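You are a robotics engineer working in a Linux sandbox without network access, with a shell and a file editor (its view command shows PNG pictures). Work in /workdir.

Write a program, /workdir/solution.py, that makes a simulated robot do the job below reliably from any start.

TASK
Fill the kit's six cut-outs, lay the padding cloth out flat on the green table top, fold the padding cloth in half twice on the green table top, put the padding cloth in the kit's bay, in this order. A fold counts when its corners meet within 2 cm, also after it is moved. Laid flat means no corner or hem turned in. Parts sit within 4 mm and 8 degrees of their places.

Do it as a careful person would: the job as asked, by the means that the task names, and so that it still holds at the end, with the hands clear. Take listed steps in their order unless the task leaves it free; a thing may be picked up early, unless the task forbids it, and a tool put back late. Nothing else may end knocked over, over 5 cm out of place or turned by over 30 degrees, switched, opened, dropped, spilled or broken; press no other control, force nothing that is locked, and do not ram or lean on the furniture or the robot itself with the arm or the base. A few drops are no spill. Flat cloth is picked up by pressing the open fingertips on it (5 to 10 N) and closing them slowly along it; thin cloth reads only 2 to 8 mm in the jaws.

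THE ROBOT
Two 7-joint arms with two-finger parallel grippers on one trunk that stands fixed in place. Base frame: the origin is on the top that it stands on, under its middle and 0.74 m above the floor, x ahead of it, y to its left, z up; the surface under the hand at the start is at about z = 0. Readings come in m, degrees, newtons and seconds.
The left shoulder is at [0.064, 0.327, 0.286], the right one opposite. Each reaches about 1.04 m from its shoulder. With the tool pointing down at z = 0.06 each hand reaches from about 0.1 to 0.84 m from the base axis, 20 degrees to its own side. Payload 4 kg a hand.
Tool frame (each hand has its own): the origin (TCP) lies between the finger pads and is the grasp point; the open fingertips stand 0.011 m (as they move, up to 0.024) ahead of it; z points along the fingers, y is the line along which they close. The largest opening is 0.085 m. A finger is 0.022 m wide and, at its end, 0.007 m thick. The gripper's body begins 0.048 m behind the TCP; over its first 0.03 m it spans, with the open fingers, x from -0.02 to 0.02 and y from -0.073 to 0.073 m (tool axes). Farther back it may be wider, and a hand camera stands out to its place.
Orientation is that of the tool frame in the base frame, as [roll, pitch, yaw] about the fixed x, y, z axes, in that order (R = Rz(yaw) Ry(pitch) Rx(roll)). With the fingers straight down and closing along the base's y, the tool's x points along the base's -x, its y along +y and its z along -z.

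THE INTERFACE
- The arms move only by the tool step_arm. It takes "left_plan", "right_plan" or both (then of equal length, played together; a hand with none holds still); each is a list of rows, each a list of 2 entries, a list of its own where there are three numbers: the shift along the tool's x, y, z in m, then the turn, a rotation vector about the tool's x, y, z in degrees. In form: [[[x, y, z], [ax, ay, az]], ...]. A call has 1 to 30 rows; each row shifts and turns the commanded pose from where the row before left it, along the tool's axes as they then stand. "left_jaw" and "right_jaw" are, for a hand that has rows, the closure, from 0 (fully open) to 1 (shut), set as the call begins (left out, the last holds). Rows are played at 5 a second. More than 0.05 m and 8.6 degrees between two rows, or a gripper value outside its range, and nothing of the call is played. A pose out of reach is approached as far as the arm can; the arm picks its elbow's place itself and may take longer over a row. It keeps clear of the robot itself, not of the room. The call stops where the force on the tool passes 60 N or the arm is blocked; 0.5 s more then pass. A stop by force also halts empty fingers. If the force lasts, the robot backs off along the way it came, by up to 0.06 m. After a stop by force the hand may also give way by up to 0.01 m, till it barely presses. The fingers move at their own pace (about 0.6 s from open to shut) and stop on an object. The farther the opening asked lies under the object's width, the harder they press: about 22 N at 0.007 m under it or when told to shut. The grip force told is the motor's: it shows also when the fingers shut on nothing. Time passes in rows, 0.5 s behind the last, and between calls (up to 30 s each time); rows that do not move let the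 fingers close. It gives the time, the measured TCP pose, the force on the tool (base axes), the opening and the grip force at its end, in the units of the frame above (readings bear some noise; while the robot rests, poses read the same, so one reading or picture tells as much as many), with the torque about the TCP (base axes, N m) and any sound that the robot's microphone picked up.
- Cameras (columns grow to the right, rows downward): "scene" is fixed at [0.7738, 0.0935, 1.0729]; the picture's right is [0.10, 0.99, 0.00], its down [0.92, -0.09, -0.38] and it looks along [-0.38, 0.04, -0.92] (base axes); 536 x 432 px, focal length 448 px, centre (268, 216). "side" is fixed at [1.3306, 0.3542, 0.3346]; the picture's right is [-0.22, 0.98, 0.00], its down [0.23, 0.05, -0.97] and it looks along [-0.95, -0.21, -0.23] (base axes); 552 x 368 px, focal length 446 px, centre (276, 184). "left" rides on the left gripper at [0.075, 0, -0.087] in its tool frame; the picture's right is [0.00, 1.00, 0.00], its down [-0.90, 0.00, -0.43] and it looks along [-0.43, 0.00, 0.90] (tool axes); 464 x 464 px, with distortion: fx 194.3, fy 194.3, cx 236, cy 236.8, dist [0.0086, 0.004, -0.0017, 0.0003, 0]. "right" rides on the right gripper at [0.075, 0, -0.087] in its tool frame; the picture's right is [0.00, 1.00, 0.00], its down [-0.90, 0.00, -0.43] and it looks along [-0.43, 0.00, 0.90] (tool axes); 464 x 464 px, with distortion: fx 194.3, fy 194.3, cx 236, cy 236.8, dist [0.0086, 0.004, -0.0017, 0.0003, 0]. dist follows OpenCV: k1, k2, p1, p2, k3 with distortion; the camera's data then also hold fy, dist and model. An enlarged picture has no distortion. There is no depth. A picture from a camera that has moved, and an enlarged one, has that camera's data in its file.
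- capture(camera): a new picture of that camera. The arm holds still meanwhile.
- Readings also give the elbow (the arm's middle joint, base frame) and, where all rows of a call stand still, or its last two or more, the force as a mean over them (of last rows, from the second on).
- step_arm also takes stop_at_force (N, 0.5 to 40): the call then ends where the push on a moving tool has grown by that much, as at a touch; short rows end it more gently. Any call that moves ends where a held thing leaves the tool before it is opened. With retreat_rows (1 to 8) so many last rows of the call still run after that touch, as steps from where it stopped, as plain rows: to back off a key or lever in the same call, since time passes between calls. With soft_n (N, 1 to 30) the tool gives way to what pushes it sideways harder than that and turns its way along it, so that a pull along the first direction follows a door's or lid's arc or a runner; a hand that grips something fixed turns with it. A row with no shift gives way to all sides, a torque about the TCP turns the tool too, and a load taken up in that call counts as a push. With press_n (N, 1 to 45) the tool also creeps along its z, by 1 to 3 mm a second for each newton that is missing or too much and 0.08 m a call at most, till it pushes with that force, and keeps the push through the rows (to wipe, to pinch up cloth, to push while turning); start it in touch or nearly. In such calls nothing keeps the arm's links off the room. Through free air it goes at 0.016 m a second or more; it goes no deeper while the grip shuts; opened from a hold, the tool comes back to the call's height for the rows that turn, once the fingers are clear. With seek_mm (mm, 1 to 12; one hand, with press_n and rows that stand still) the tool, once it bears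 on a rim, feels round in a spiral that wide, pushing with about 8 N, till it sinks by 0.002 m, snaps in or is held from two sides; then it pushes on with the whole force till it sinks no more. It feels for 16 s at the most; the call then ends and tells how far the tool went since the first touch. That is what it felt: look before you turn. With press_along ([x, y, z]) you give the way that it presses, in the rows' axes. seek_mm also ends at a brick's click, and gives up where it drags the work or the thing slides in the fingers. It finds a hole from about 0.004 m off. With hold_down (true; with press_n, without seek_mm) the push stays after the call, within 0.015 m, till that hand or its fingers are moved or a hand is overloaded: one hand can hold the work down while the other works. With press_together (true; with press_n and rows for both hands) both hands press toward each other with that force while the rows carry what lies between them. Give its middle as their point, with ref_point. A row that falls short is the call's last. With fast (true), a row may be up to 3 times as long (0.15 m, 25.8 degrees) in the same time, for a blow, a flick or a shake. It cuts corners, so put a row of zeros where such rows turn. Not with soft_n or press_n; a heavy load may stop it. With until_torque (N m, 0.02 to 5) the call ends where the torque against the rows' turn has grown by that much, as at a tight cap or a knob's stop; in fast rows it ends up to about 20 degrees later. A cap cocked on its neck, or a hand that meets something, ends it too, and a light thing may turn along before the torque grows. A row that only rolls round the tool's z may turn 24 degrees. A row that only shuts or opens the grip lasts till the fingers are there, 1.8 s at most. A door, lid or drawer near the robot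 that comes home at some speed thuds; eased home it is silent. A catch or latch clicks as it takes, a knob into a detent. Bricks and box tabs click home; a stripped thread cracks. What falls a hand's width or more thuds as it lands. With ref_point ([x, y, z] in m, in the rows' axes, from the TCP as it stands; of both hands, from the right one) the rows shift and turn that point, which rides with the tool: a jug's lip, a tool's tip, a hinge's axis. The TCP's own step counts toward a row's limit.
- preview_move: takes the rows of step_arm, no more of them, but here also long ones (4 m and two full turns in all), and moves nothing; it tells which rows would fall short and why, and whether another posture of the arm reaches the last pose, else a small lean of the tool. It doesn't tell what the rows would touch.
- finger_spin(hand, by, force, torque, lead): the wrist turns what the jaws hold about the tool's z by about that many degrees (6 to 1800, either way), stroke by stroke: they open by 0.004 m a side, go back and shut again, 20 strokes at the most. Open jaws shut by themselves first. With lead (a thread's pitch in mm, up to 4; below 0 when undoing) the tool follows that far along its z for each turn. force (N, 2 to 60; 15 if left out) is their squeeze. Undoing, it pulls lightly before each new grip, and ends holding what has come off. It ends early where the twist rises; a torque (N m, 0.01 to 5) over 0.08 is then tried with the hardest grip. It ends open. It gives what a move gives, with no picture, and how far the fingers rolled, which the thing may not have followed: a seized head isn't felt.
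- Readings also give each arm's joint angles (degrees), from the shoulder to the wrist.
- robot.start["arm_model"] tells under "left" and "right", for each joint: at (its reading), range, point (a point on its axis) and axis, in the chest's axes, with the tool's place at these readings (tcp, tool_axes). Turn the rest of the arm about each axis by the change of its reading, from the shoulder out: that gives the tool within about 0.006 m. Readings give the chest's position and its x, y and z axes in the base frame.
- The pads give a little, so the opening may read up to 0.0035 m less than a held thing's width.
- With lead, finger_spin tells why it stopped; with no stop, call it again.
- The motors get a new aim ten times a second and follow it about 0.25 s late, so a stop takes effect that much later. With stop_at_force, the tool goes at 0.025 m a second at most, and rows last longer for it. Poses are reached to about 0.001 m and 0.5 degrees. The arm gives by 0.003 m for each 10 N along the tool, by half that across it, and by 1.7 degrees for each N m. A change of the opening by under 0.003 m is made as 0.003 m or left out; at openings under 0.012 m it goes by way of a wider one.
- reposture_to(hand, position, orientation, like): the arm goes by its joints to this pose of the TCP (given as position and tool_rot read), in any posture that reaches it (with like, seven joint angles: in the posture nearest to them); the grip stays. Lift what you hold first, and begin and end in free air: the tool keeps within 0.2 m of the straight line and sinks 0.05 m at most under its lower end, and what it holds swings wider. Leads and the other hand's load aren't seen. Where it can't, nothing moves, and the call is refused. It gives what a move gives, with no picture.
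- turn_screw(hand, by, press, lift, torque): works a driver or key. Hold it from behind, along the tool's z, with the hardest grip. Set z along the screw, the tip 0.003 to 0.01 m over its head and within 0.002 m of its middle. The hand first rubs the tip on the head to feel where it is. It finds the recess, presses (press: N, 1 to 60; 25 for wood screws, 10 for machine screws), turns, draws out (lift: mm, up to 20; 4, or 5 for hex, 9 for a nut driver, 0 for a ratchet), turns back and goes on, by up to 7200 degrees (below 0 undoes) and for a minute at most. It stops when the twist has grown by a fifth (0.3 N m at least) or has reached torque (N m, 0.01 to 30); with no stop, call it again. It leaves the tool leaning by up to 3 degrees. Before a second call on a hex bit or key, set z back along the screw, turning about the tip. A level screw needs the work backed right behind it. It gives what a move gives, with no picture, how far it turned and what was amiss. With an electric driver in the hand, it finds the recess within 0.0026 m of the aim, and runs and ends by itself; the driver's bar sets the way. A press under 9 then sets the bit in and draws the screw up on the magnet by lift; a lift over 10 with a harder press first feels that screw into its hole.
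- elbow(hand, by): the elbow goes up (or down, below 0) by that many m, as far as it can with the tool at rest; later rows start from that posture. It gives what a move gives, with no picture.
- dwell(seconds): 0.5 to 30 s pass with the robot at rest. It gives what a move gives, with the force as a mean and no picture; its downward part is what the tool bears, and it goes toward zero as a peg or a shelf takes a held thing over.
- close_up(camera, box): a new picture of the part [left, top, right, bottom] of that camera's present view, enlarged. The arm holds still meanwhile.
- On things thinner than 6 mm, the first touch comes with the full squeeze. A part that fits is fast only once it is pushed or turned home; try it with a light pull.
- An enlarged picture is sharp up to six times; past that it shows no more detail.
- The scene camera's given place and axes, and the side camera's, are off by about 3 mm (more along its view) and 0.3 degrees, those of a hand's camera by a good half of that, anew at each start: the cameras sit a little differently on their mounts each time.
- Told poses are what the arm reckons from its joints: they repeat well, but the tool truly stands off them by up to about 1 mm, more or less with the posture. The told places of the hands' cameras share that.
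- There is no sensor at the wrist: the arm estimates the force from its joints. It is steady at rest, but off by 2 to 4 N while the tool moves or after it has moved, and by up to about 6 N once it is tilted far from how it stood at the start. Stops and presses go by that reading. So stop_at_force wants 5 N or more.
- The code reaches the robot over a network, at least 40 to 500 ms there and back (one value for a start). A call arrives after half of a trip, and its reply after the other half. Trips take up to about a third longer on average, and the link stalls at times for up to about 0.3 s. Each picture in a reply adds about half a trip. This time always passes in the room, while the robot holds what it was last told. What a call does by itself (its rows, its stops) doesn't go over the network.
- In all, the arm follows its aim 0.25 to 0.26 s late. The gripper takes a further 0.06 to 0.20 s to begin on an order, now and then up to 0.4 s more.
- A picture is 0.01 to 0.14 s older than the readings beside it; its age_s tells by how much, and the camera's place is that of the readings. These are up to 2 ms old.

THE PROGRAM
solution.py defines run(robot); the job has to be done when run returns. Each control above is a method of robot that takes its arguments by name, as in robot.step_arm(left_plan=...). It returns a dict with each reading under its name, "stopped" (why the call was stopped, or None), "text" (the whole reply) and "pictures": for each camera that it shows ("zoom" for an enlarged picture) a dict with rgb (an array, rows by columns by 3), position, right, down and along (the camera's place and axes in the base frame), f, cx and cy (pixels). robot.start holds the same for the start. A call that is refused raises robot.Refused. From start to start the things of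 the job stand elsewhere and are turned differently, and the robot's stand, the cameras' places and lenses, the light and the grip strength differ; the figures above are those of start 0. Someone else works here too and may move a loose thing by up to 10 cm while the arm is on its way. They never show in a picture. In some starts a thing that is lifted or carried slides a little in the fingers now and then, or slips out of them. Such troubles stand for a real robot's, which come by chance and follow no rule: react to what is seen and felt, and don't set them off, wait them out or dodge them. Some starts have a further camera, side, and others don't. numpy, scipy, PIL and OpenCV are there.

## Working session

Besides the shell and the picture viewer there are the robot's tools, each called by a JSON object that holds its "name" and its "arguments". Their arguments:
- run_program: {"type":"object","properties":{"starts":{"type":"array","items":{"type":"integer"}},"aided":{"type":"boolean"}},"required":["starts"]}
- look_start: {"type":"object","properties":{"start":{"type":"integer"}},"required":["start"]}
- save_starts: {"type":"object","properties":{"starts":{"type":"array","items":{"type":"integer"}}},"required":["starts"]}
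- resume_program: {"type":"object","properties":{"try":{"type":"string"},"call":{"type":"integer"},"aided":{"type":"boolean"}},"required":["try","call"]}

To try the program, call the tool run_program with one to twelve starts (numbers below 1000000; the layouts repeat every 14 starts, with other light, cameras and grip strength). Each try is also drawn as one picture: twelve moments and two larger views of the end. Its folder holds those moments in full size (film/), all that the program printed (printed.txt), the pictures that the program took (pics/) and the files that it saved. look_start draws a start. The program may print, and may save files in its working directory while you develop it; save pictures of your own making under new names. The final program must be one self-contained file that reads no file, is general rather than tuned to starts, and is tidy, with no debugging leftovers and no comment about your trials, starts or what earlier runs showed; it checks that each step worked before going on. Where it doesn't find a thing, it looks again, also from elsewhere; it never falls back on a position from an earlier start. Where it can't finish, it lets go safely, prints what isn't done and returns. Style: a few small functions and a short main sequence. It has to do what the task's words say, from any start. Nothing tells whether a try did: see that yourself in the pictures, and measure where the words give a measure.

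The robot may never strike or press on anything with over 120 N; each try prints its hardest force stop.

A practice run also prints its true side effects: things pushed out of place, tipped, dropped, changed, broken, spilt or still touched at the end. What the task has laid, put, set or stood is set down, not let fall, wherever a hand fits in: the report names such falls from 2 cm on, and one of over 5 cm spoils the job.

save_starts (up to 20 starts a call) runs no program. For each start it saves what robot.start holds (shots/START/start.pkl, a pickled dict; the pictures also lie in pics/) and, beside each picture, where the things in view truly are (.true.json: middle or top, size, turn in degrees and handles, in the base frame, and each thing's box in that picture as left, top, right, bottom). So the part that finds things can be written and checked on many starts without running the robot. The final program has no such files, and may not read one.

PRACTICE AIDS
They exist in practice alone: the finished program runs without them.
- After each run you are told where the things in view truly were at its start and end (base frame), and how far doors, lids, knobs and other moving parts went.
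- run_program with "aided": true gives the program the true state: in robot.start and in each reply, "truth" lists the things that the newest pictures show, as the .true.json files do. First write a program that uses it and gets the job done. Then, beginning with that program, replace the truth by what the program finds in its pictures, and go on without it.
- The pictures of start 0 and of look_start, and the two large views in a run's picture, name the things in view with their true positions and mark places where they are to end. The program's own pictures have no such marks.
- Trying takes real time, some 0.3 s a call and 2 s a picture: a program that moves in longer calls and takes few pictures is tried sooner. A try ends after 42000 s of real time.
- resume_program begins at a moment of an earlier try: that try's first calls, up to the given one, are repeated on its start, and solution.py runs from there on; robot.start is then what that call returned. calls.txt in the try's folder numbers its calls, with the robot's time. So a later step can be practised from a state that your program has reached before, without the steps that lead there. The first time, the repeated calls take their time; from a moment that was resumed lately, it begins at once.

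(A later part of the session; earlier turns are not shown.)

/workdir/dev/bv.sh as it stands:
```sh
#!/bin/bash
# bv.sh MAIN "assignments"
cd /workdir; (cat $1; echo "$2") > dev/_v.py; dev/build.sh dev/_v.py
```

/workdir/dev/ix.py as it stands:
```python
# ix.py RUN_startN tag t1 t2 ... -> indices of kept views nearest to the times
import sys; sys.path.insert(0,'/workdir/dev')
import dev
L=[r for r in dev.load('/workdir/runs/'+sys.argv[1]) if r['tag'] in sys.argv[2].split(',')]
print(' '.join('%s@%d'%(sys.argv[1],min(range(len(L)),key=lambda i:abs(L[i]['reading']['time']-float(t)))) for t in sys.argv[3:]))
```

```bash
cd /workdir && cat src/b_eyes.py src/c_kit.py
```

```text
# ---------------------------------------------------------------- pictures

CAMERA = (0.075, 0, -0.087)


class Picture:
    """A camera picture with its place in the room; colours are relative to the table's green."""

    def __init__(self, data, green=1.0):
        self.rgb = (np.asarray(data["rgb"], np.float32) + 2) / np.float32(green)
        self.position = np.array(data["position"])
        self.axes = np.array([data["right"], data["down"], data["along"]]).T
        self.focal = np.array([data["f"], data.get("fy") or data["f"]])
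        self.centre = np.array([data["cx"], data["cy"]])
        self.dist = data.get("dist")

    def pixels(self, points):
        seen = (np.asarray(points, float) - self.position) @ self.axes
        flat = seen[..., :2] / np.maximum(seen[..., 2:], 1e-3)
        if self.dist is not None:
            k1, k2, p1, p2, k3 = self.dist
            x, y = np.clip(flat[..., 0], -3, 3), np.clip(flat[..., 1], -3, 3)
            r = x * x + y * y
            scale = 1 + r * (k1 + r * (k2 + r * k3))
            flat = np.stack([x * scale + 2 * p1 * x * y + p2 * (r + 2 * x * x),
                             y * scale + 2 * p2 * x * y + p1 * (r + 2 * y * y)], -1)
        return self.centre + self.focal * flat

    def colours(self, points, blur=0.8):
        """The log colours at a grid of points; NaN where the picture does not show them."""
        uv = np.clip(self.pixels(points), -9, 9999).astype(np.float32)
        image = np.log(cv2.GaussianBlur(self.rgb, (0, 0), blur))
        return cv2.remap(image, uv[..., 0], uv[..., 1], cv2.INTER_LINEAR, borderValue=[np.nan] * 3)


class Plan:
    """A picture redrawn as seen from above, on a level plane; rows run along y, columns along x."""

    def __init__(self, picture, centre, half, cell, z=0.0):
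        self.cell, self.z = cell, z
        steps = np.arange(-round(half / cell), round(half / cell) + 1) * cell
        self.xy = np.asarray(centre) + np.dstack(np.meshgrid(steps, steps))
        red, green, blue = np.moveaxis(picture.colours(raised(self.xy, z)), -1, 0)
        self.seen = np.isfinite(green)
        self.light, self.red, self.blue = green, red - green, blue - green

    def mask(self, colour):
        red, blue = self.red, self.blue
        return {"green": (abs(red) < 0.16) & (abs(blue) < 0.2),
                "orange": (red > 0.78) & (blue < -0.3),
                "red": (red > 0.7) & (blue > -0.3),
                "pink": (red > 0.42) & (blue > -0.15),
                "yellow": (red > 0.25) & (red < 0.78) & (blue < -0.22),
                "grey": (red > 0.1) & (red < 0.5) & (abs(blue - 0.15) < 0.2) & (self.light > -0.5),
                "blue": (blue > 0.35) & (red < 0.25)}[colour]

    def disc(self, radius):
        size = 2 * round(radius / self.cell) + 1
        return cv2.getStructuringElement(cv2.MORPH_ELLIPSE, (size, size))

    def grown(self, mask, by):
        return cv2.dilate(mask.astype(np.uint8), self.disc(by)) > 0

    def blobs(self, mask, bridge):
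        """The mask's connected patches, largest first, with gaps up to bridge closed."""
        closed = cv2.morphologyEx(mask.astype(np.uint8), cv2.MORPH_CLOSE, self.disc(bridge / 2))
        _, labels, stats, _ = cv2.connectedComponentsWithStats(closed)
        return [labels == 1 + i for i in np.argsort(-stats[1:, 4])[:40]]

    def matches(self, feature, shapes, yaws, margin=0.002):
        """Yields the score, place and yaw of each match of some (polygon, value) pairs, best first."""
        radius = max(length(shape).max() for shape, _ in shapes)
        size = int(np.ceil((radius + margin) / self.cell))
        feature = np.nan_to_num(feature.astype(np.float32))
        feature += np.float32(0.01) * (np.indices(feature.shape).sum(0) % 2)
        best, best_yaw = -1, 0
        for yaw in yaws:
            drawing = np.zeros((2 * size + 1,) * 2, np.float32)
            for shape, value in shapes:
                corners = np.round((turned(shape, yaw) / self.cell + size) * 16).astype(np.int32)
                cv2.fillPoly(drawing, [corners], value, shift=4)
            scores = cv2.matchTemplate(feature, cv2.GaussianBlur(drawing, (0, 0), 1), cv2.TM_CCOEFF_NORMED)
            best, best_yaw = np.maximum(best, scores), np.where(scores > best, yaw, best_yaw)
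        places = self.xy[size:-size, size:-size]
        while True:
            cell = np.unravel_index(best.argmax(), best.shape)
            yield best[cell], places[cell], best_yaw[cell]
            best[length(places - places[cell]) < 1.5 * radius] = -1

    def within(self, polygon):
        corners = np.round((polygon - self.xy[0, 0]) / self.cell).astype(np.int32)
        return cv2.fillPoly(np.zeros(self.seen.shape, np.uint8), [corners], 1) > 0


class Rig(Arms):
    """The arms together with the cameras on their hands."""

    def __init__(self, robot):
        super().__init__(robot)
        self.green = {}
        self.bias = {hand: np.zeros(2) for hand in SIDE}

    def picture(self, hand, point=None, radius=None):
        """A hand camera's whole view, or an enlargement of what lies round a point."""
        pose = self.pose(hand)
        rotation = tool_rotation(pose.yaw, pose.tilt)
        if point is None:
            data = self.call("capture", camera=hand)["pictures"][hand]
        else:
            x, y, z = (rotation.inv().apply(point + raised(circle(radius), 0) - raised(pose.xy, pose.z)) - CAMERA).T
            rim = (236, 236.8) + 194.3 * (np.array([y, -0.903 * x - 0.43 * z]) / np.maximum(0.903 * z - 0.43 * x, 0.03)).T
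            frame = np.r_[np.clip(rim.min(0), 0, 424), np.clip(rim.max(0), 40, 464)]
            data = self.call("close_up", camera=hand, box=frame.tolist())["pictures"]["zoom"]
        picture = Picture(data, self.green.get(hand, 1.0))
        picture.position -= raised(turned(self.bias[hand], pose.yaw), 0)
        return picture

    def look(self, hand, point, yaw, radius, above=0.072, shift=0, step=0.045):
        """Brings a hand's camera over a point and takes an enlarged picture of it."""
        there = Pose(point[:2] + 0.055 * unit(yaw) + shift, point[2] + above, yaw)
        if length(np.hstack(self.pose(hand))[:4] - np.hstack(there[:3])) > 0.002:
            self.travel(hand, there, step=step, settle=1)
        self.balance(hand)
        return self.picture(hand, point, radius)

    def balance(self, hand):
        """Learns how a camera sees the table's green; tells whether that is known."""
        if hand not in self.green:
            rgb = cv2.GaussianBlur(self.picture(hand).rgb, (0, 0), 1.5).reshape(-1, 3)
            green = (rgb[:, 0] < 0.9 * rgb[:, 1]) & (rgb[:, 2] < rgb[:, 1]) & (rgb[:, 1] > 25)
            if green.mean() > 0.03:
                self.green[hand] = np.median(rgb[green], 0)
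        return hand in self.green


def edge_samples(polygon, spacing=0.002):
    """Points along a counter-clockwise polygon's sides, and the outward normals there."""
    points, normals = [], []
    for start, end in zip(polygon, np.roll(polygon, -1, 0)):
        count = max(round(length(end - start) / spacing) - 1, 1)
        points += list(np.linspace(start, end, count + 2)[1:-1])
        normals += [unit(heading(end - start) - 90)] * count
    return np.array(points), np.array(normals)


def fit_edges(picture, edges, xy, yaw, top, foot, faint):
    """Shifts and turns an upright shape onto its outline; also tells the share of it that fits."""
    for span in (0.004, 0.0022, 0.0022):
        arms, normals = turned(edges[0], yaw), turned(edges[1], yaw)
        facing = np.sum((picture.position[:2] - xy - arms) * normals, 1) > 0
        offsets = np.arange(span, -span, -0.0001)
        grid = np.concatenate([(xy + arms)[:, None] + offsets[:, None] * normals[:, None],
                               np.where(facing, foot, top)[:, None, None] + 0 * offsets[:, None]], 2)
        colours = np.nan_to_num(picture.colours(grid, blur=1.3))
        change = length(colours[:, 6:] - colours[:, :-6])
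        peaks = (change[:, 1:-1] >= change[:, :-2]) & (change[:, 1:-1] > change[:, 2:])
        peaks &= change[:, 1:-1] > np.maximum(faint * change.max(1, keepdims=True), 0.09)
        found, out = peaks.any(1), offsets[4 + peaks.argmax(1)]
        moves = np.c_[normals, cross(arms, normals) / 0.03, np.ones(len(out))]
        model = np.vstack([moves[found], np.diag([0.01, 0.01, 0.3, 1])])
        wanted = np.r_[out[found], 0, 0, 0, 0] * 1000
        shift = least_squares(lambda p: model @ p - wanted, np.zeros(4),
                              loss="cauchy", f_scale=span * 120).x / 1000
        xy, yaw = xy + shift[:2], yaw + np.degrees(shift[2] / 0.03)
    return xy, yaw, np.mean(found & (abs(moves @ shift - out) < 0.0007))


# ---------------------------------------------------------------- the kit and its parts

def circle(radius):
    return radius * unit(np.arange(0, 360, 10)).T


def box(x0, x1, y0, y1):
    return np.array([[x0, y0], [x1, y0], [x1, y1], [x0, y1]])


def angle_shape(size, thickness):
    low, high, inner = -size / 2, size / 2, thickness - size / 2
    return np.array([[low, low], [high, low], [high, inner], [inner, inner], [inner, high], [low, high]])


def plate_edges():
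    """The outer sides and the ends of a buckle's two side plates."""
    sides = [((0.017 * s, y), (s, 0)) for s in (1, -1) for y in np.linspace(-0.02, 0.02, 13)]
    ends = [((x * s, 0.024 * e), (0, e))
            for s in (1, -1) for e in (1, -1) for x in (0.0149, 0.0153, 0.0157)]
    return tuple(np.array(column, float) for column in zip(*sides + ends))


Place = namedtuple("Place", "xy yaw")
Kind = namedtuple("Kind", "name colour drawing likeness edges top foot width grip_z grasps hole slot")
COIL = Kind(
    name="coil", colour="orange", drawing=[(circle(0.027), 1), (circle(0.004), 0)], likeness=0.66,
    edges=edge_samples(circle(0.004)), top=0.025, foot=0.025, width=0.055, grip_z=0.029,
    grasps=[Place((0, 0), 90), Place((0, 0), 270)], hole=circle(0.0287), slot=-0.0664)
BUCKLE = Kind(
    name="buckle", colour="grey",
    drawing=[(box(-0.017, 0.017, -0.023, 0.023), 0.7), (box(-0.013, 0.013, -0.011, 0.017), -0.5),
             (box(-0.013, 0.013, -0.017, -0.011), -1.5)], likeness=0.4,
    edges=plate_edges(), top=0.016, foot=0.004, width=0.034, grip_z=0.031,
    grasps=[Place((0, 0), 90), Place((0, 0), 270)], hole=box(-0.018, 0.018, -0.025, 0.025), slot=0.0065)
GUARD = Kind(
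    name="guard", colour="red", drawing=[(angle_shape(0.04, 0.005), 1)], likeness=0.66,
    edges=edge_samples(angle_shape(0.04, 0.005)), top=0.035, foot=0.0, width=0.005, grip_z=0.0375,
    grasps=[Place((-0.0175, 0.005), 90), Place((-0.0175, 0.005), 270),
            Place((0.005, -0.0175), 0), Place((0.005, -0.0175), 180)],
    hole=angle_shape(0.042, 0.007), slot=0.0752)
KINDS = (COIL, BUCKLE, GUARD)
ROWS = (-0.1405, -0.0718)
TRAY, BAY = box(-0.115, 0.115, -0.185, 0.185), box(-0.108, 0.108, -0.027, 0.179)
FOAM_TOP, HOLE_FLOOR, BAY_FLOOR, CARRY_Z = 0.024, 0.016, 0.004, 0.096
VIEWS = (Pose((0.52, 0.14), 0.33, 180), Pose((0.42, 0.02), 0.3, 90), Pose((0.53, 0.42), 0.35, 215),
         Pose((0.5, 0.2), 0.3, 270), Pose((0.38, -0.12), 0.3, 150), Pose((0.68, 0.3), 0.3, 150))


def views(rig):
    """Yields pictures of the table from one viewpoint after another."""
    for view in VIEWS:
        pose = rig.pose("left")
        outside = shoulder("left") - max(reach("left", pose.xy), 0.4) * unit(easy_yaw("left", pose.xy))
        rig.go("left", Pose(pose.xy, max(pose.z, 0.13)), Pose(outside, max(pose.z, 0.16)), view, gap=0.0)
        if rig.balance("left"):
            yield rig.picture("left")


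def find_tray(rig):
    """The tray's place, from its grey foam with the cut-outs and the blue bay beside that."""
    drawing = [(TRAY, 1), (BAY, -1)] + [(kind.hole + (kind.slot, row), 0) for kind in KINDS for row in ROWS]
    for picture in views(rig):
        plan = Plan(picture, (0.45, 0.3), 0.6, 0.003, FOAM_TOP)
        score, xy, yaw = next(plan.matches(1.0 * plan.mask("grey") - plan.mask("blue"), drawing, range(0, 360, 3)))
        dev.log("tray", score, xy, yaw)  #dev
        if score > 0.62:
            return Place(xy, yaw)
    raise Failed("the kit's tray was not found")


def clearance(tray, xy):
    """How far outside the tray a place is; below zero inside it."""
    return max(abs(turned(xy - tray.xy, -tray.yaw)) - TRAY.max(0))


def ground(tray, xy):
    """The height of what a loose part would stand on at a place."""
    if clearance(tray, xy) > 0:
        return 0.0
    return FOAM_TOP if turned(xy - tray.xy, -tray.yaw)[1] < -0.028 else BAY_FLOOR


def slot_place(tray, kind, row):
    return Place(tray.xy + turned((kind.slot, row), tray.yaw), tray.yaw)


def part_matches(plan, kind, step):
    feature = np.clip(plan.light, -1.5, 0.7) if kind is BUCKLE else plan.mask(kind.colour)
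    return plan.matches(feature, kind.drawing, [0] if kind is COIL else range(0, 360, step))


def spot_parts(picture, kind, tray):
    """Yields the score and rough place of whatever looks like a loose part of a kind."""
    plan = Plan(picture, (0.4, 0.15), 0.5, 0.002, kind.top * 0.8)
    table = plan.mask("green") | plan.mask("yellow")
    foreign = np.any([plan.mask(each) for each in ("orange", "red", "yellow") if each != kind.colour], 0)
    for score, xy, _ in itertools.islice(part_matches(plan, kind, 15), 25):
        distance = length(plan.xy - xy)
        core, ring = distance < 0.02, abs(distance - 0.048) < 0.012
        if score < 0.35 or table[core].mean() > 0.8 or kind is BUCKLE and foreign[core].mean() > 0.12:
            continue
        if xy[0] < 0.04 or length(xy) < 0.1:
            continue
        if clearance(tray, xy) < 0:
            yield score - (0.5 if ground(tray, xy) == FOAM_TOP or kind is BUCKLE else 0), xy
        elif table[ring].mean() > 0.5:
            yield score, xy


def loose_parts(rig, kind, tray, stray):
    """Yields places to try for a loose part, each with its picture; doubtful ones come last."""
    doubtful = []
    for picture in views(rig):
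        if stray is not None:
            yield stray, picture
            stray = None
        for score, xy in spot_parts(picture, kind, tray):
            if score > 0.55:
                yield xy, picture
            else:
                doubtful.append((score, xy, picture))
    for _, xy, picture in sorted(doubtful, key=lambda spot: -spot[0])[:10]:
        yield xy, picture


def free_spot(picture, near):
    """A bare place on the table that both hands get to."""
    plan = Plan(picture, (0.4, 0.1), 0.4, 0.004)
    bare = cv2.morphologyEx(plan.mask("green").astype(np.uint8), cv2.MORPH_CLOSE, plan.disc(0.004))
    room = cv2.distanceTransform(bare, cv2.DIST_L2, 5) * plan.cell
    room *= (abs(reach("left", plan.xy) - 0.48) < 0.13) & (abs(reach("right", plan.xy) - 0.5) < 0.17)
    if room.max() < 0.045:
        raise Failed("there is no bare place on the table to set a part down")
    merit = np.minimum(room, 0.1) - 0.05 * length(plan.xy - near)
    return plan.xy.reshape(-1, 2)[merit.argmax()]


def measure_part(picture, kind, guess, radius, base):
    """The exact place of an upright part near a guess, or None."""
    matches = part_matches(Plan(picture, guess, radius, 0.001, base + kind.top), kind, 4)
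    score, xy, yaw = max(itertools.islice(matches, 3), key=lambda match: match[0] - 4 * length(match[1] - guess))
    xy, yaw, share = fit_edges(picture, kind.edges, xy, yaw, base + kind.top, base + kind.foot, 0.35)
    measure_part.dbg = score, share  #dev
    if kind is BUCKLE:  # the black gap beside the cam tells its two ends apart
        across = np.linspace((-0.009, -0.0145), (0.009, -0.0145), 9)
        ends = picture.colours(raised(xy + turned([across, -across], yaw), base + kind.top))
        yaw += 180 * (ends[0].mean() > ends[1].mean())
    return Place(xy, yaw) if score > kind.likeness and share > 0.55 and score + share > 1.15 else None


def lying_guard(picture, guess, base):
    """Where a toppled guard lies, the way of its length, and whether it stands on both legs like a tent; or None."""
    plan = Plan(picture, guess, 0.1, 0.001, base)
    blobs = [blob for blob in plan.blobs(plan.mask("red") | plan.mask("pink"), 0.002) if blob.sum() > 600]
    if not blobs:
        return None
    red = min(blobs, key=lambda blob: length(plan.xy[blob] - guess).min())
    centre, eye, fits = plan.xy[red].mean(0), picture.position - (0, 0, base), []

    def shadow(xy, yaw, tent):
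        covered = False
        for leg in box(0, 0.04, 0, 0.005), box(0, 0.005, 0, 0.04):
            section = turned(leg, -135) + (0, 0.0318) if tent else leg - (0.0025, 0)
            points = np.array([(x, y, z) for x in (-0.0175, 0.0175) for y, z in section])
            flat = eye[:2] + (xy + turned(points[:, :2], yaw) - eye[:2]) * eye[2] / (eye[2] - points[:, 2:])
            covered |= plan.within(cv2.convexHull(np.float32(flat))[:, 0])
        return covered

    for tent, yaw in itertools.product((False, True), range(0, 360, 4)):
        xy = 2 * centre - plan.xy[shadow(centre, yaw, tent)].mean(0)
        xy += centre - plan.xy[shadow(xy, yaw, tent)].mean(0)
        covered = shadow(xy, yaw, tent)
        fits.append(((covered & red).sum() / (covered | red).sum(), Place(xy, yaw), tent))
    overlap, place, tent = max(fits, key=lambda fit: fit[0])
    dev.log("  lying", overlap, place, tent, "other", max(fit[0] for fit in fits if fit[2] != tent or abs(wrap(fit[1].yaw - place.yaw, 0, 180)) > 30), dev.nearest(place.xy))  #dev
    return (place, tent) if overlap > 0.8 else None


def measure_hole(picture, kind, guess, radius):
    """An empty cut-out's exact place, or None."""
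    plan = Plan(picture, guess.xy, radius, 0.001, FOAM_TOP)
    score, xy, yaw = next(plan.matches(plan.light, [(kind.hole, -1)], guess.yaw + np.arange(-6, 7, 2)))
    xy, yaw, share = fit_edges(picture, edge_samples(kind.hole), xy, yaw, FOAM_TOP, FOAM_TOP, 0.1)
    measure_hole.dbg = score, share  #dev
    return Place(xy, guess.yaw if kind is COIL else yaw) if score > 0.6 and share > 0.5 else None
```

```bash
cd /workdir && cat src/d_fill.py; cat dev/build.sh; wc -l dev/dev.py; cat dev/dev.py | head -150
```

```text
# ---------------------------------------------------------------- filling the cut-outs

CARRY_STEP = 0.018


def opening(kind):
    return kind.width + 0.02


def holds(rig, hand, kind):
    return abs(rig.gap(hand) - kind.width) < 0.0035


def choose_grasp(rig, hand, picture, kind, part, base, slot):
    """The grasp with most room for fingers and wrist, and the hand's pose for it."""
    plan = Plan(picture, part.xy, 0.06, 0.001, base + 0.012)
    own = plan.grown(plan.within(part.xy + turned(kind.drawing[0][0], part.yaw)), 0.008)
    clutter = plan.seen & ~own & ~plan.mask("green" if base < HOLE_FLOOR else "grey")
    cloth = cv2.morphologyEx(plan.mask("yellow").astype(np.uint8), cv2.MORPH_OPEN, plan.disc(0.002)) > 0
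    span = opening(kind) / 2 + 0.009
    options = []
    for yaw, grasp in itertools.product(range(0, 180, 15) if kind is COIL else [part.yaw], kind.grasps):
        xy = part.xy + turned(grasp.xy, yaw)
        pose = Pose(xy, base + kind.grip_z, fitting_yaw(hand, xy, yaw + grasp.yaw))
        swept = plan.within(xy + turned(box(-0.014, 0.014, -span, span), pose.yaw))
        cost = clutter[swept].sum() / 20 + cloth[swept].sum() / 2 + strain(hand, xy, pose.yaw)
        cost += abs(pose.yaw - rig.pose(hand).yaw) / 150
        cost += strain(hand, slot.xy, fitting_yaw(hand, slot.xy, slot.yaw + grasp.yaw)) if hand == "left" else 0
        options.append((cost, grasp, pose))
    options.sort(key=lambda option: option[0])
    near_body = min(reach(each, part.xy) for each in SIDE) < 0.24 or length(part.xy) < 0.22
    for _, grasp, pose in options[:8]:
        if not near_body or rig.can({hand: [pose._replace(z=CARRY_Z), pose]}):
            return grasp, pose
    raise Failed(f"a {kind.name} lies where the hand cannot get at it")


def study(rig, hand, kind, xy, base, slot):
    """Looks at an upright part until the hand has measured it from the yaw at which it will take it."""
    radius, easy = 0.08, easy_yaw(hand, xy)
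    yaw = np.clip(fitting_yaw(hand, xy, rig.pose(hand).yaw), easy - 60, easy + 60)
    for _ in range(5):
        picture = rig.look(hand, raised(xy, base + kind.top), yaw, radius)
        part = measure_part(picture, kind, xy, radius, base)
        dev.log("  study", hand, kind.name, xy, yaw, part, measure_part.dbg); dev.keep("part", name=kind.name, c=xy)  #dev
        if part is None:
            return None
        grasp, pose = choose_grasp(rig, hand, picture, kind, part, base, slot)
        if radius < 0.08 and length(part.xy - xy) < 0.005 and (abs(pose.yaw - yaw) < 16 or hand == "right"):
            break
        xy, yaw, radius = part.xy, pose.yaw if hand == "left" else yaw, 0.058
    return part, grasp, pose


def take(rig, hand, kind, part, pose, base):
    """Takes a part up; gives how far along the fingers' width it sits off the TCP, or None."""
    rig.go(hand, pose._replace(z=rig.pose(hand).z), pose._replace(z=base + kind.top + 0.038), gap=opening(kind))
    again = measure_part(rig.picture(hand, raised(part.xy, base + kind.top), 0.06), kind, part.xy, 0.06, base)
    dev.log("  again", None if again is None else (again.xy - part.xy) * 1000, measure_part.dbg); dev.keep("again", name=kind.name, c=part.xy)  #dev
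    if again and length(again.xy - part.xy) > 0.008:
        return None
    if rig.go(hand, pose, step=0.005, stop_at_force=8):
        along = (pose.xy - rig.pose(hand).xy) @ unit(pose.yaw)
        rig.grip([hand], 0)
        dev.log("  grip", rig.gap(hand), along * 1000, dev.inhand(rig, hand))  #dev
        if holds(rig, hand, kind) and rig.rise([hand], CARRY_Z + base):
            return along
    rig.grip([hand], opening(kind))
    rig.rise([hand], CARRY_Z + base)
    return None


def set_down(rig, hand, kind, xy):
    """Stands the held part on a bare place of the table."""
    yaw = np.clip(rig.pose(hand).yaw, easy_yaw(hand, xy) - 120, easy_yaw(hand, xy) + 120)
    rig.travel(hand, Pose(xy, rig.pose(hand).z, yaw), Pose(xy, kind.grip_z + 0.02), step=CARRY_STEP)
    if holds(rig, hand, kind):
        rig.go(hand, Pose(xy, kind.grip_z - 0.002), step=0.004, stop_at_force=6)
    rig.grip([hand], opening(kind))
    rig.rise([hand], CARRY_Z)


def tip_over(rig, hand, xy, base, spare):
    """Turns a toppled guard a quarter round onto a bare place; tells whether there was such a guard."""
    yaw = easy_yaw(hand, xy)
    picture = rig.look(hand, raised(xy, base), yaw, 0.1, above=0.115, shift=-0.03 * unit(yaw))
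    dev.keep("lying", c=xy, base=base, green=rig.green.get(hand))  #dev
    found = lying_guard(picture, xy, base)
    if not found:
        return False
    (xy, yaw), tent = found
    yaw, width = fitting_yaw(hand, xy, yaw + 90 * tent, 180), 0.035 if tent else GUARD.width
    pose = Pose(xy - (0.002 if tent else 0.009) * unit(yaw), base + 0.034, yaw, -20 * unit(yaw))
    if not rig.can({hand: [pose._replace(z=base + CARRY_Z), pose]}):
        pose = pose._replace(tilt=None)
    rig.go(hand, pose._replace(z=base + CARRY_Z), pose._replace(z=pose.z + 0.035), gap=width + 0.02)
    rig.go(hand, pose, step=0.005, stop_at_force=8)
    rig.grip([hand], 0)
    dev.log("  tip grip", rig.gap(hand), rig.pose(hand), dev.nearest(xy))  #dev
    if abs(rig.gap(hand) - width) < 0.0035:
        yaw = easy_yaw(hand, spare) + 90 * SIDE[hand]
        low = Pose(spare, 0.05, yaw, 65 * unit(yaw))
        rig.go(hand, pose._replace(z=base + CARRY_Z), step=CARRY_STEP)
        rig.travel(hand, Pose(spare, CARRY_Z, yaw), low._replace(z=0.08), low, step=CARRY_STEP)
        if rig.gap(hand) > 0.002:
            rig.go(hand, low._replace(z=0.02), step=0.003, stop_at_force=7)
        dev.log("  tip down", rig.gap(hand), rig.pose(hand), dev.nearest(spare)); dev.peek(rig, "side", 0.1, raised(spare, 0.03))  #dev
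    rig.grip([hand], width + 0.02)
    pose = rig.pose(hand)
    rig.go(hand, pose._replace(xy=pose.xy + pose.tilt / 1500, z=pose.z + 0.015), pose._replace(z=0.13), Pose(pose.xy, 0.15))
    dev.log("  tipped", dev.nearest(spare))  #dev
    return True


def calibrate(rig, tray):
    """Sees one cut-out from two opposite yaws: half the difference is the left camera's own error."""
    slot = slot_place(tray, COIL, ROWS[0])
    yaws = easy_yaw("left", slot.xy) + np.array([-90, 90])
    holes = [measure_hole(rig.look("left", raised(slot.xy, FOAM_TOP), yaw, 0.058), COIL, slot, 0.058)
             for yaw in yaws]
    if all(holes):
        rig.bias["left"] += turned(holes[0].xy - holes[1].xy, -yaws[0]) / 2
    dev.log("bias", rig.bias["left"] * 1000)  #dev


def fetch(rig, tray, kind, slot, filled, stray):
    """Tries to get a loose part into the left hand; gives a bare place and, if the hand has the part, its grasp and offset."""
    for xy, picture in loose_parts(rig, kind, tray, stray):
        if any(length(xy - place.xy) < 0.025 for place in filled):
            continue
        spare, base = free_spot(picture, xy), HOLE_FLOOR if length(xy - slot.xy) < 0.025 else ground(tray, xy)
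        hand = "left" if reach("left", xy) > 0.275 else "right"
        if hand == "right":
            rig.park("left", np.clip(easy_yaw("left", xy) - 125, 20, 55))
            rig.go("right", Pose(spare, 0.3, 200), gap=0.0)
            rig.balance("right")
        found = study(rig, hand, kind, xy, base, slot)
        if not found:
            found = kind is GUARD and tip_over(rig, hand, xy, base, spare)
        elif any(length(found[0].xy - place.xy) < 0.01 for place in filled):
            found = None
        else:
            part, grasp, pose = found
            along = take(rig, hand, kind, part, pose, base)
            if along is not None and hand == "left" and base < HOLE_FLOOR:
                return spare, (grasp, along)
            if along is not None:
                set_down(rig, hand, kind, spare)
        if hand == "right":
            rig.park(hand)
        if found:
            return spare, None
    raise Failed(f"no loose {kind.name} was found")


def insert(rig, kind, grasp, along, slot):
    """Touches the held part down at and round a cut-out until it sinks below the rim; gives the cut-out's place if it did."""
    yaw = fitting_yaw("left", slot.xy, slot.yaw + grasp.yaw)
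    hole = measure_hole(rig.look("left", raised(slot.xy, FOAM_TOP), yaw, 0.058, step=CARRY_STEP), kind, slot, 0.058)
    dev.log("  hole", None if hole is None else ((hole.xy - slot.xy) * 1000, hole.yaw), measure_hole.dbg, rig.gap("left")); dev.keep("hole", name=kind.name, c=slot.xy)  #dev
    if not hole or not holds(rig, "left", kind):
        return None
    yaw = fitting_yaw("left", hole.xy, hole.yaw + grasp.yaw)
    seat = Pose(hole.xy + turned(grasp.xy, hole.yaw) - along * unit(yaw), HOLE_FLOOR + kind.grip_z, yaw)
    clear, rim, sunk = seat.z + 0.018, seat.z + FOAM_TOP - HOLE_FLOOR, False
    rig.go("left", seat._replace(z=CARRY_Z), seat._replace(z=clear), step=CARRY_STEP)
    rings = [*0.0013 * unit(np.arange(0, 360, 60)).T, *0.0025 * unit(np.arange(20, 380, 45)).T]
    for offset in [(0, 0), (0, 0.004), (0, 0), *rings, (0, 0)]:
        if sunk or not holds(rig, "left", kind):
            break
        spot = seat._replace(xy=seat.xy + turned(offset, yaw))
        rig.go("left", rig.pose("left")._replace(z=clear), spot._replace(z=clear))
        dev.log("  above", turned(rig.pose("left").xy - seat.xy, -yaw) * 1000, rig.pose("left").yaw - yaw, dev.inhand(rig, "left"))  #dev
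        rig.go("left", spot._replace(z=seat.z - 0.003), step=0.0013, stop_at_force=6)
        sunk, rim = rig.pose("left").z < rim - 0.0055 and holds(rig, "left", kind), max(rim, rig.pose("left").z)
        dev.log("  TAP", np.array(offset) * 1000, (rig.pose("left").z - seat.z) * 1000)  #dev
    if sunk:
        rig.grip(["left"], kind.width + 0.012)
    rig.rise(["left"], CARRY_Z + 0.01)
    return hole if sunk else None


def seated(rig, kind, hole):
    """Whether a part is seen upright in a cut-out."""
    picture = rig.look("left", raised(hole.xy, HOLE_FLOOR + kind.top), rig.pose("left").yaw, 0.055)
    part = measure_part(picture, kind, hole.xy, 0.055, HOLE_FLOOR)
    dev.log("  seated", part and (turned(part.xy - hole.xy, -hole.yaw) * 1000, wrap(part.yaw - hole.yaw)), measure_part.dbg, dev.nearest(hole.xy)); dev.keep("seated", name=kind.name, c=hole.xy)  #dev
    return part and length(part.xy - hole.xy) < 0.0038


def fill(rig, tray, kind, index):
    """Puts a loose part into the first or the second cut-out for its kind; gives the tray's place."""
    stray = None
    for _ in range(12):
        *filled, slot = [slot_place(tray, kind, row) for row in ROWS[:index + 1]]
        (spare, held), stray = fetch(rig, tray, kind, slot, filled, stray), None
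        if not held:
            continue
        hole = holds(rig, "left", kind) and insert(rig, kind, *held, slot)
        if holds(rig, "left", kind):
            set_down(rig, "left", kind, spare)
        else:
            stray = rig.pose("left").xy
            if hole and seated(rig, kind, hole):
                return tray
        tray = find_tray(rig)
    raise Failed(f"a {kind.name} could not be seated")
#!/bin/bash
# build.sh MAIN : library parts + a main file, with dev hooks
cd /workdir; { echo "import sys; sys.path.insert(0,'/workdir/dev'); import dev"; cat src/[a-y]_*.py; } > dev/S.py
cat dev/S.py $1 > solution.py; python3 -m py_compile solution.py
86 dev/dev.py
import numpy as np, pickle, time, cv2
truth=None; T0=time.time(); arms=None; N=[0]; last=None
np.set_printoptions(precision=4,suppress=True,linewidth=200)
def fmt(a):
    if isinstance(a,(float,np.floating)): return '%.4g'%a
    if isinstance(a,(tuple,list)): return '['+' '.join(map(fmt,a))+']'
    if isinstance(a,dict): return '{'+' '.join(f'{k}:{fmt(v)}' for k,v in a.items())+'}'
    return str(a)
def log(*a):
    with open('log.txt','a') as f: print('%5.0f'%(arms.reading['time'] if arms else 0),*map(fmt,a),file=f)
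def called(a,control,reply):
    global truth,arms,last
    arms=a; N[0]+=1
    if 'truth' in reply: truth=reply['truth']
    if control in('close_up','capture'): last=list(reply['pictures'].values())[0]
    if reply['stopped'] and 'as was asked' not in reply['stopped']: log('   stopped:',reply['stopped'][:200])
def things(name): return [t for t in truth or [] if t['name']==name]
def keep(tag,**k):
    r={x:v for x,v in arms.reading.items() if x not in('pictures','text','truth')}
    with open('data.pkl','ab') as f: pickle.dump(dict(tag=tag,pic=last,truth=truth,reading=r,**k),f)
def load(d):
    L=[]
    with open(d+'/data.pkl','rb') as f:
        while True:
            try: L.append(pickle.load(f))
            except EOFError: return L
def save(name,rgb): cv2.imwrite(name,np.clip(rgb,0,255).astype(np.uint8)[...,::-1] if rgb.ndim==3 else np.clip(rgb,0,255).astype(np.uint8))
def short(a,paths):
    for h,p in paths.items():
        q=a.pose(h); e=np.linalg.norm(np.hstack(q)[:3]-np.hstack(p[-1][:2]))
        if e>0.0135: log('   short',h,e,np.hstack(p[-1][:2]),p[-1].yaw,'at',np.hstack(q),a.reading[h+'_joint angles'])
PARTS=('lashing coil','small cam buckle','edge guard')
def nearest(xy):
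    L=[t for t in truth or [] if t['name'] in PARTS]
    if not L: return None
    t=min(L,key=lambda t:np.linalg.norm(np.array(t['centre'][:2])-xy)); return t['centre'],t['yaw'],t['tilt']
def inhand(rig,h):
    p=rig.pose(h); t=nearest(p.xy)
    if t is None: return None
    d=np.array(t[0][:2])-p.xy; y=np.radians(p.yaw); return np.round(1000*np.array([d@[np.cos(y),np.sin(y)],d@[-np.sin(y),np.cos(y)],p.z-t[0][2]]),1),t[2]
def cloth():
    t=things('padding cloth'); return np.array(t[0]['own_corners']) if t else None
YAW=[45]
def cl(tag=''):
    t=things('padding cloth')
    if not t: log('  #',tag,'not in view'); return None
    t=t[0]; C=np.array(t['own_corners']); y=np.radians(YAW[0]); U=np.c_[C[:,:2]@[np.cos(y),np.sin(y)],C[:,:2]@[-np.sin(y),np.cos(y)],C[:,2]]
    d=lambda i,j:int(round(1000*np.linalg.norm(C[i]-C[j])))
    log('  #',tag,' '.join('(%d %d %d)'%tuple(np.round(p*1000)) for p in U),'open',t['lies_open'],'top',t['top_z'],'sides',[d(i,(i+1)%4) for i in range(4)],'diag',[d(0,2),d(1,3)]); return C
def snap(rig,cam='scene',rad=0.24,c=None):
    p=rig.call('capture',camera=cam)['pictures'][cam] if cam not in CAM else CAM[cam]; CAM[cam]=p
    if c is None:
        t=things('padding cloth'); c=t[0]['centre'] if t else [0.33,0.04,0]
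    d=np.array(c)-p['position']; z=d@p['along']; u=p['cx']+p['f']*(d@p['right'])/z; v=p['cy']+p['f']*(d@p['down'])/z; k=p['f']*rad/z; H,W=p['rgb'].shape[:2]
    rig.call('close_up',camera=cam,box=[float(np.clip(x,0,n)) for x,n in((u-k,W),(v-k,H),(u+k,W),(v+k,H))])
CAM={}
def uv(u,v): y=np.radians(YAW[0]); return u*np.array([np.cos(y),np.sin(y)])+v*np.array([-np.sin(y),np.cos(y)])
LASTC=[None]
def which(xy):
    C=cloth()
    if C is None: return None
    d=np.linalg.norm(C[:,:2]-xy,axis=1); return 'c%d@%dmm'%(d.argmin(),d.min()*1000)
TRIES=7
def peek(rig,cam,depth=0.3,c=None):
    if cam not in rig.robot.start['pictures'] and cam not in CAM and not RESUMED[0]: return
    try: snap(rig,cam,0.06+0.7*depth,c)
    except Exception as e: return
    keep('peek')
RESUMED=[False]
def foldcheck(centre,line):
    C=cloth()
    if C is None: return None
    y=np.radians(line); d=C[:,:2]-centre; n=d@[np.sin(y),-np.cos(y)]; e=d@[np.cos(y),np.sin(y)]
    return 'n',np.round(n*1000),'e',np.round(e*1000)
def result(tag):
    C=cloth()
    if C is None: return log('RESULT',tag,'not seen')
    D=np.linalg.norm(C[:,None]-C,axis=2)*1000
    if tag=='fold1': log('RESULT',tag,sorted(np.round(D[np.triu_indices(4,1)]))[:2])
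    else: log('RESULT',tag,'max',round(D.max()))
def variant():
    import os
    p='/workdir/dev/counter'; n=int(open(p).read()); open(p,'w').write(str(n+1)); return n
LIMIT=[1e9]
def budget(rig,Failed):
    if rig.reading['time']>LIMIT[0]: raise Failed('dev time limit')
```

```bash
cd /workdir && dev/bv.sh dev/x36.py "WORK=Work(np.array([0.331,0.]),0,Place(np.array([0.527,-0.045]),180),Place(np.array([0.3,0.543]),90)); HOV=0.001; LIFTS=[(0.055,0.004,0.048),(0.068,0.004,0.048)]" && ls runs | tail -5 && sed -n 1085,1100p runs/107_start48/calls.txt && grep -n "fold at\|doubled" runs/107_start48/log.txt | cut -c1-200; nproc
```

```text
107_start50
107_start51
107_start52
107_start53
108_start51
1085 2107.1 s step_arm
1086 2110.4 s step_arm
1087 2112.6 s step_arm
1088 2116.4 s step_arm
1089 2116.6 s close_up
1090 2117.5 s step_arm
1091 2119.6 s step_arm
1092 2120.4 s step_arm
1093 2124.2 s step_arm
1094 2126.0 s step_arm
1095 2127.2 s step_arm
1096 2128.9 s step_arm
1097 2130.3 s step_arm
1098 2131.6 s step_arm
1099 2133.2 s step_arm
1100 2134.5 s step_arm
405: 2057 fold at [0.3165 0.0021] 94.53 -4.531 [n [-158. -149.  151.  156.] e [-160.  141.  160. -150.]] [94.53 94.53] calls 1059
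416: 2116 fold at [0.3217 0.0001] 178.4 -88.37 [n [-157.  158.  161. -150.] e [-76. -69. -73. -80.]] [178.4 178.4] calls 1089
419: 2157   doubled gaps [0.0033 0.0109]
2
```

{"name": "resume_program", "arguments": {"try": "107_start48", "call": 1089, "aided": true}}

```text
start 48: the program ran to its end; ended at 2217 s after 50 calls; force stops 0; side effects: none; picture: runs/109_start48/film.png
truly, at the start (base frame, m): lashing coil middle [0.355, 0.203, 0.013], turned -131.0 degrees; small cam buckle middle [0.214, 0.258, 0.01], turned -112.0 degrees; edge guard middle [0.213, 0.154, 0.018], turned -160.0 degrees; lashing coil middle [0.459, 0.156, 0.013], turned 172.0 degrees; small cam buckle middle [0.32, 0.302, 0.01], turned 117.0 degrees; edge guard middle [0.236, 0.348, 0.018], turned 94.0 degrees; padding cloth middle [0.34, -0.082, 0.018], its own corners [[0.393, -0.167, 0.01], [0.397, -0.079, 0.001], [0.371, 0.002, 0.001], [0.249, -0.101, 0.001]], 23% lying open; green table top top [0.18, 0.21, 0.0], turned 90.0 degrees; kit's bay top [0.224, 0.54, 0.004], turned 90.0 degrees; kit tray middle [0.3, 0.54, 0.012], turned 90.0 degrees
truly, at the end (base frame, m): lashing coil middle [0.372, 0.474, 0.029], turned -131.0 degrees; small cam buckle middle [0.44, 0.546, 0.026], turned 90.0 degrees; edge guard middle [0.372, 0.614, 0.034], turned 90.0 degrees; lashing coil middle [0.44, 0.474, 0.029], turned -173.0 degrees; small cam buckle middle [0.372, 0.545, 0.026], turned 90.0 degrees; edge guard middle [0.439, 0.613, 0.034], turned 180.0 degrees; padding cloth middle [0.36, -0.048, 0.005], its own corners [[0.431, -0.124, 0.001], [0.43, -0.125, 0.002], [0.433, -0.129, 0.013], [0.417, -0.126, 0.001]], 25% lying open; green table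 top top [0.18, 0.21, 0.0], turned 90.0 degrees; kit's bay top [0.224, 0.54, 0.004], turned 90.0 degrees
```

```bash
cd /workdir && cut -c1-260 runs/109_start48/log.txt && python3 dev/vw.py 3 460 peek $(python3 dev/ix.py 109_start48 peek 0 99999)
```

```text
 2133 fold at [ 0.3181 -0.0025] 179 -89.03 [n [-155.  159.  159. -151.] e [-75. -72. -76. -78.]] [179 179] calls 8
 2146   pressed [[left 0.0241 9.4 [-10.993    0.4938]]]
 2156   pinched [[left 0.0033 30.7 0.0266 [ 0.2471 -0.0005] 179]]
 2159 lift g48.5 n[-143  147  147 -140] e[-45 -44 -47 -49]
 2168 close g18.8 n[-133  136  135 -130] e[-50 -49 -53 -54]
 2176 close g5.6 n[-125  126  125 -121] e[-56 -56 -61 -59]
 2178 up g5.6 n[-118  119  118 -115] e[-65 -66 -70 -68]
 2185   gaps [0.0033 0.0056]
 2185   # hang (584 -126 55) (592 -116 53) (611 -134 54) (584 -133 63) open 0.08 top 0.203 sides [13 26 28 11] diag [28 21]
 2193   # laid (430 -126 1) (430 -127 2) (432 -132 11) (415 -127 1) open 0.23 top 0.039 sides [1 10 20 15] diag [12 15]
 2196   # released (431 -124 1) (430 -125 2) (433 -129 13) (417 -126 1) open 0.25 top 0.019 sides [2 12 20 14] diag [13 13]
 2216 RESULT fold2 max 20
 2216   # folded (431 -124 1) (430 -125 2) (433 -129 13) (417 -126 1) open 0.25 top 0.019 sides [2 12 20 14] diag [13 13]
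 2216 CHECK excess [-1.  6.  6.  8.] astray 3 missing [1 1 2 4] calls 50
```

View /workdir/dev/m1.png

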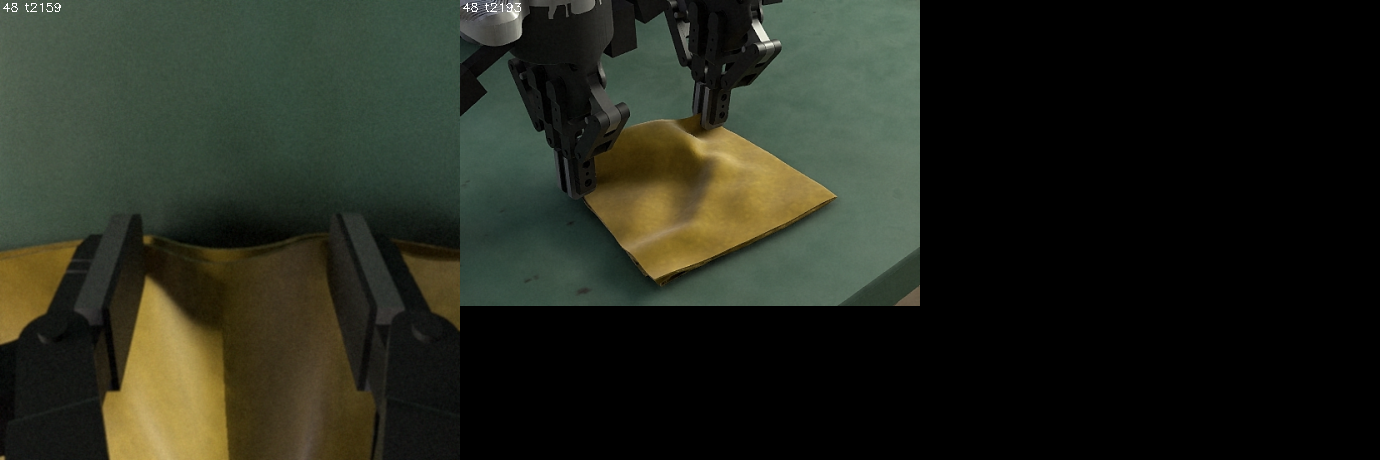

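```bash
cd /workdir && sed -n 412,428p runs/107_start48/log.txt | cut -c1-220; cat dev/t25.py
```

```text
 2098   # released (393 -159 7) (395 156 1) (399 159 8) (397 -152 8) open 0.51 top 0.011 sides [315 9 311 8] diag [318 308]
 2116 RESULT fold1 [8 9]
 2116   # folded (393 -159 7) (395 156 1) (399 159 8) (397 -152 8) open 0.51 top 0.011 sides [315 9 311 8] diag [318 308]
 2116 CHECK excess [5. 1. 5. 4.] astray 3 missing [1 1 5 2] calls 1089
 2116 fold at [0.3217 0.0001] 178.4 -88.37 [n [-157.  158.  161. -150.] e [-76. -69. -73. -80.]] [178.4 178.4] calls 1089
 2129   pressed [[left 0.024 7.7 [-10.9946   0.3455]]]
 2138   pinched [[left 0.0033 30.5 0.0268 [0.2506 0.0012] 178.4]]
 2157   doubled gaps [0.0033 0.0109]
 2157   # pinched (366 -142 8) (374 133 1) (380 134 9) (380 -121 8) open 0.41 top 0.058 sides [275 10 255 25] diag [276 254]
 2163   gaps [0.0033 0.0109]
 2163   # hang (511 -55 1) (534 -43 0) (591 -123 44) (584 -110 62) open 0.11 top 0.198 sides [26 108 23 110] diag [113 104]
 2171   # laid (487 -25 1) (483 -30 3) (446 -119 4) (427 -122 1) open 0.27 top 0.032 sides [7 96 19 114] diag [103 108]
 2174   # released (487 -25 1) (483 -30 3) (446 -119 4) (427 -122 1) open 0.29 top 0.024 sides [7 96 19 114] diag [103 108]
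 2194 RESULT fold2 max 114
 2194   # folded (487 -25 1) (483 -30 3) (446 -119 4) (427 -122 1) open 0.29 top 0.024 sides [7 96 19 114] diag [103 108]
 2194 CHECK excess [-2. -2. 36. 45.] astray 24 missing [1 0 1 37] calls 1125
 2194 FAILED dev time limit
# corner offsets after each fold, in the frame of the crease, by layer
import re,glob,sys,numpy as np
for a in sys.argv[1:]:
  for d in sorted(glob.glob('/workdir/runs/'+a),key=lambda d:int(d.split('start')[-1])):
    L=open(d+'/log.txt').read().split('\n'); ninety=any('CLOTH calls' in l and re.search(r'\] -?0 \[',l) for l in L); k=0
    pts=lambda l:np.array([[int(x) for x in t.split()] for t in re.findall(r'\(([-\d ]+)\)',l)],float)
    def rel(C,ang):
        y=np.radians(ang); R=np.c_[C[:,:2]@[np.cos(y),np.sin(y)],C[:,:2]@[-np.sin(y),np.cos(y)],C[:,2]]; return R
    s=''
    for i,l in enumerate(L):
        if 'fold at' in l:
            n,e=[np.array(x.split(),float) for x in re.findall(r'[ne] \[([-\d. ]+)\]',l)]
            if np.ptp(e)>200: top=n>0; far=e>0; k=1; order=[int(np.flatnonzero((top==t)&(far==f))[0]) for t,f in((1,1),(0,1),(0,0),(1,0))]; s+='\n%s f1 n%s'%(d[-2:],np.int32(abs(n[order])))
            else: k=2; s+='\n   f2 n%s e%s'%(np.int32(abs(n[order])),np.int32(e[order]))
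        if 'doubled gaps' in l: s+=' g'+l.split()[-1][:-1]
        if ' # folded' in l:
            C=pts(l)[order]; B='BAY' in L[i-2]
            if k==1:
                R=rel(C,180 if ninety else 45); s+=' -> %s %s'%(np.int32(np.r_[R[0,:2]-R[1,:2],R[0,2]]),np.int32(np.r_[R[3,:2]-R[2,:2],R[3,2]]))
            else:
                R=rel(C,(90 if ninety else 0) if B else (180 if ninety else 90)); R[:,:2]-=R[3,:2]; s+=' -> '+('B' if B else '')+' '.join('%d,%d,%d'%tuple(r) for r in R[:3])
    print(s[1:])
```

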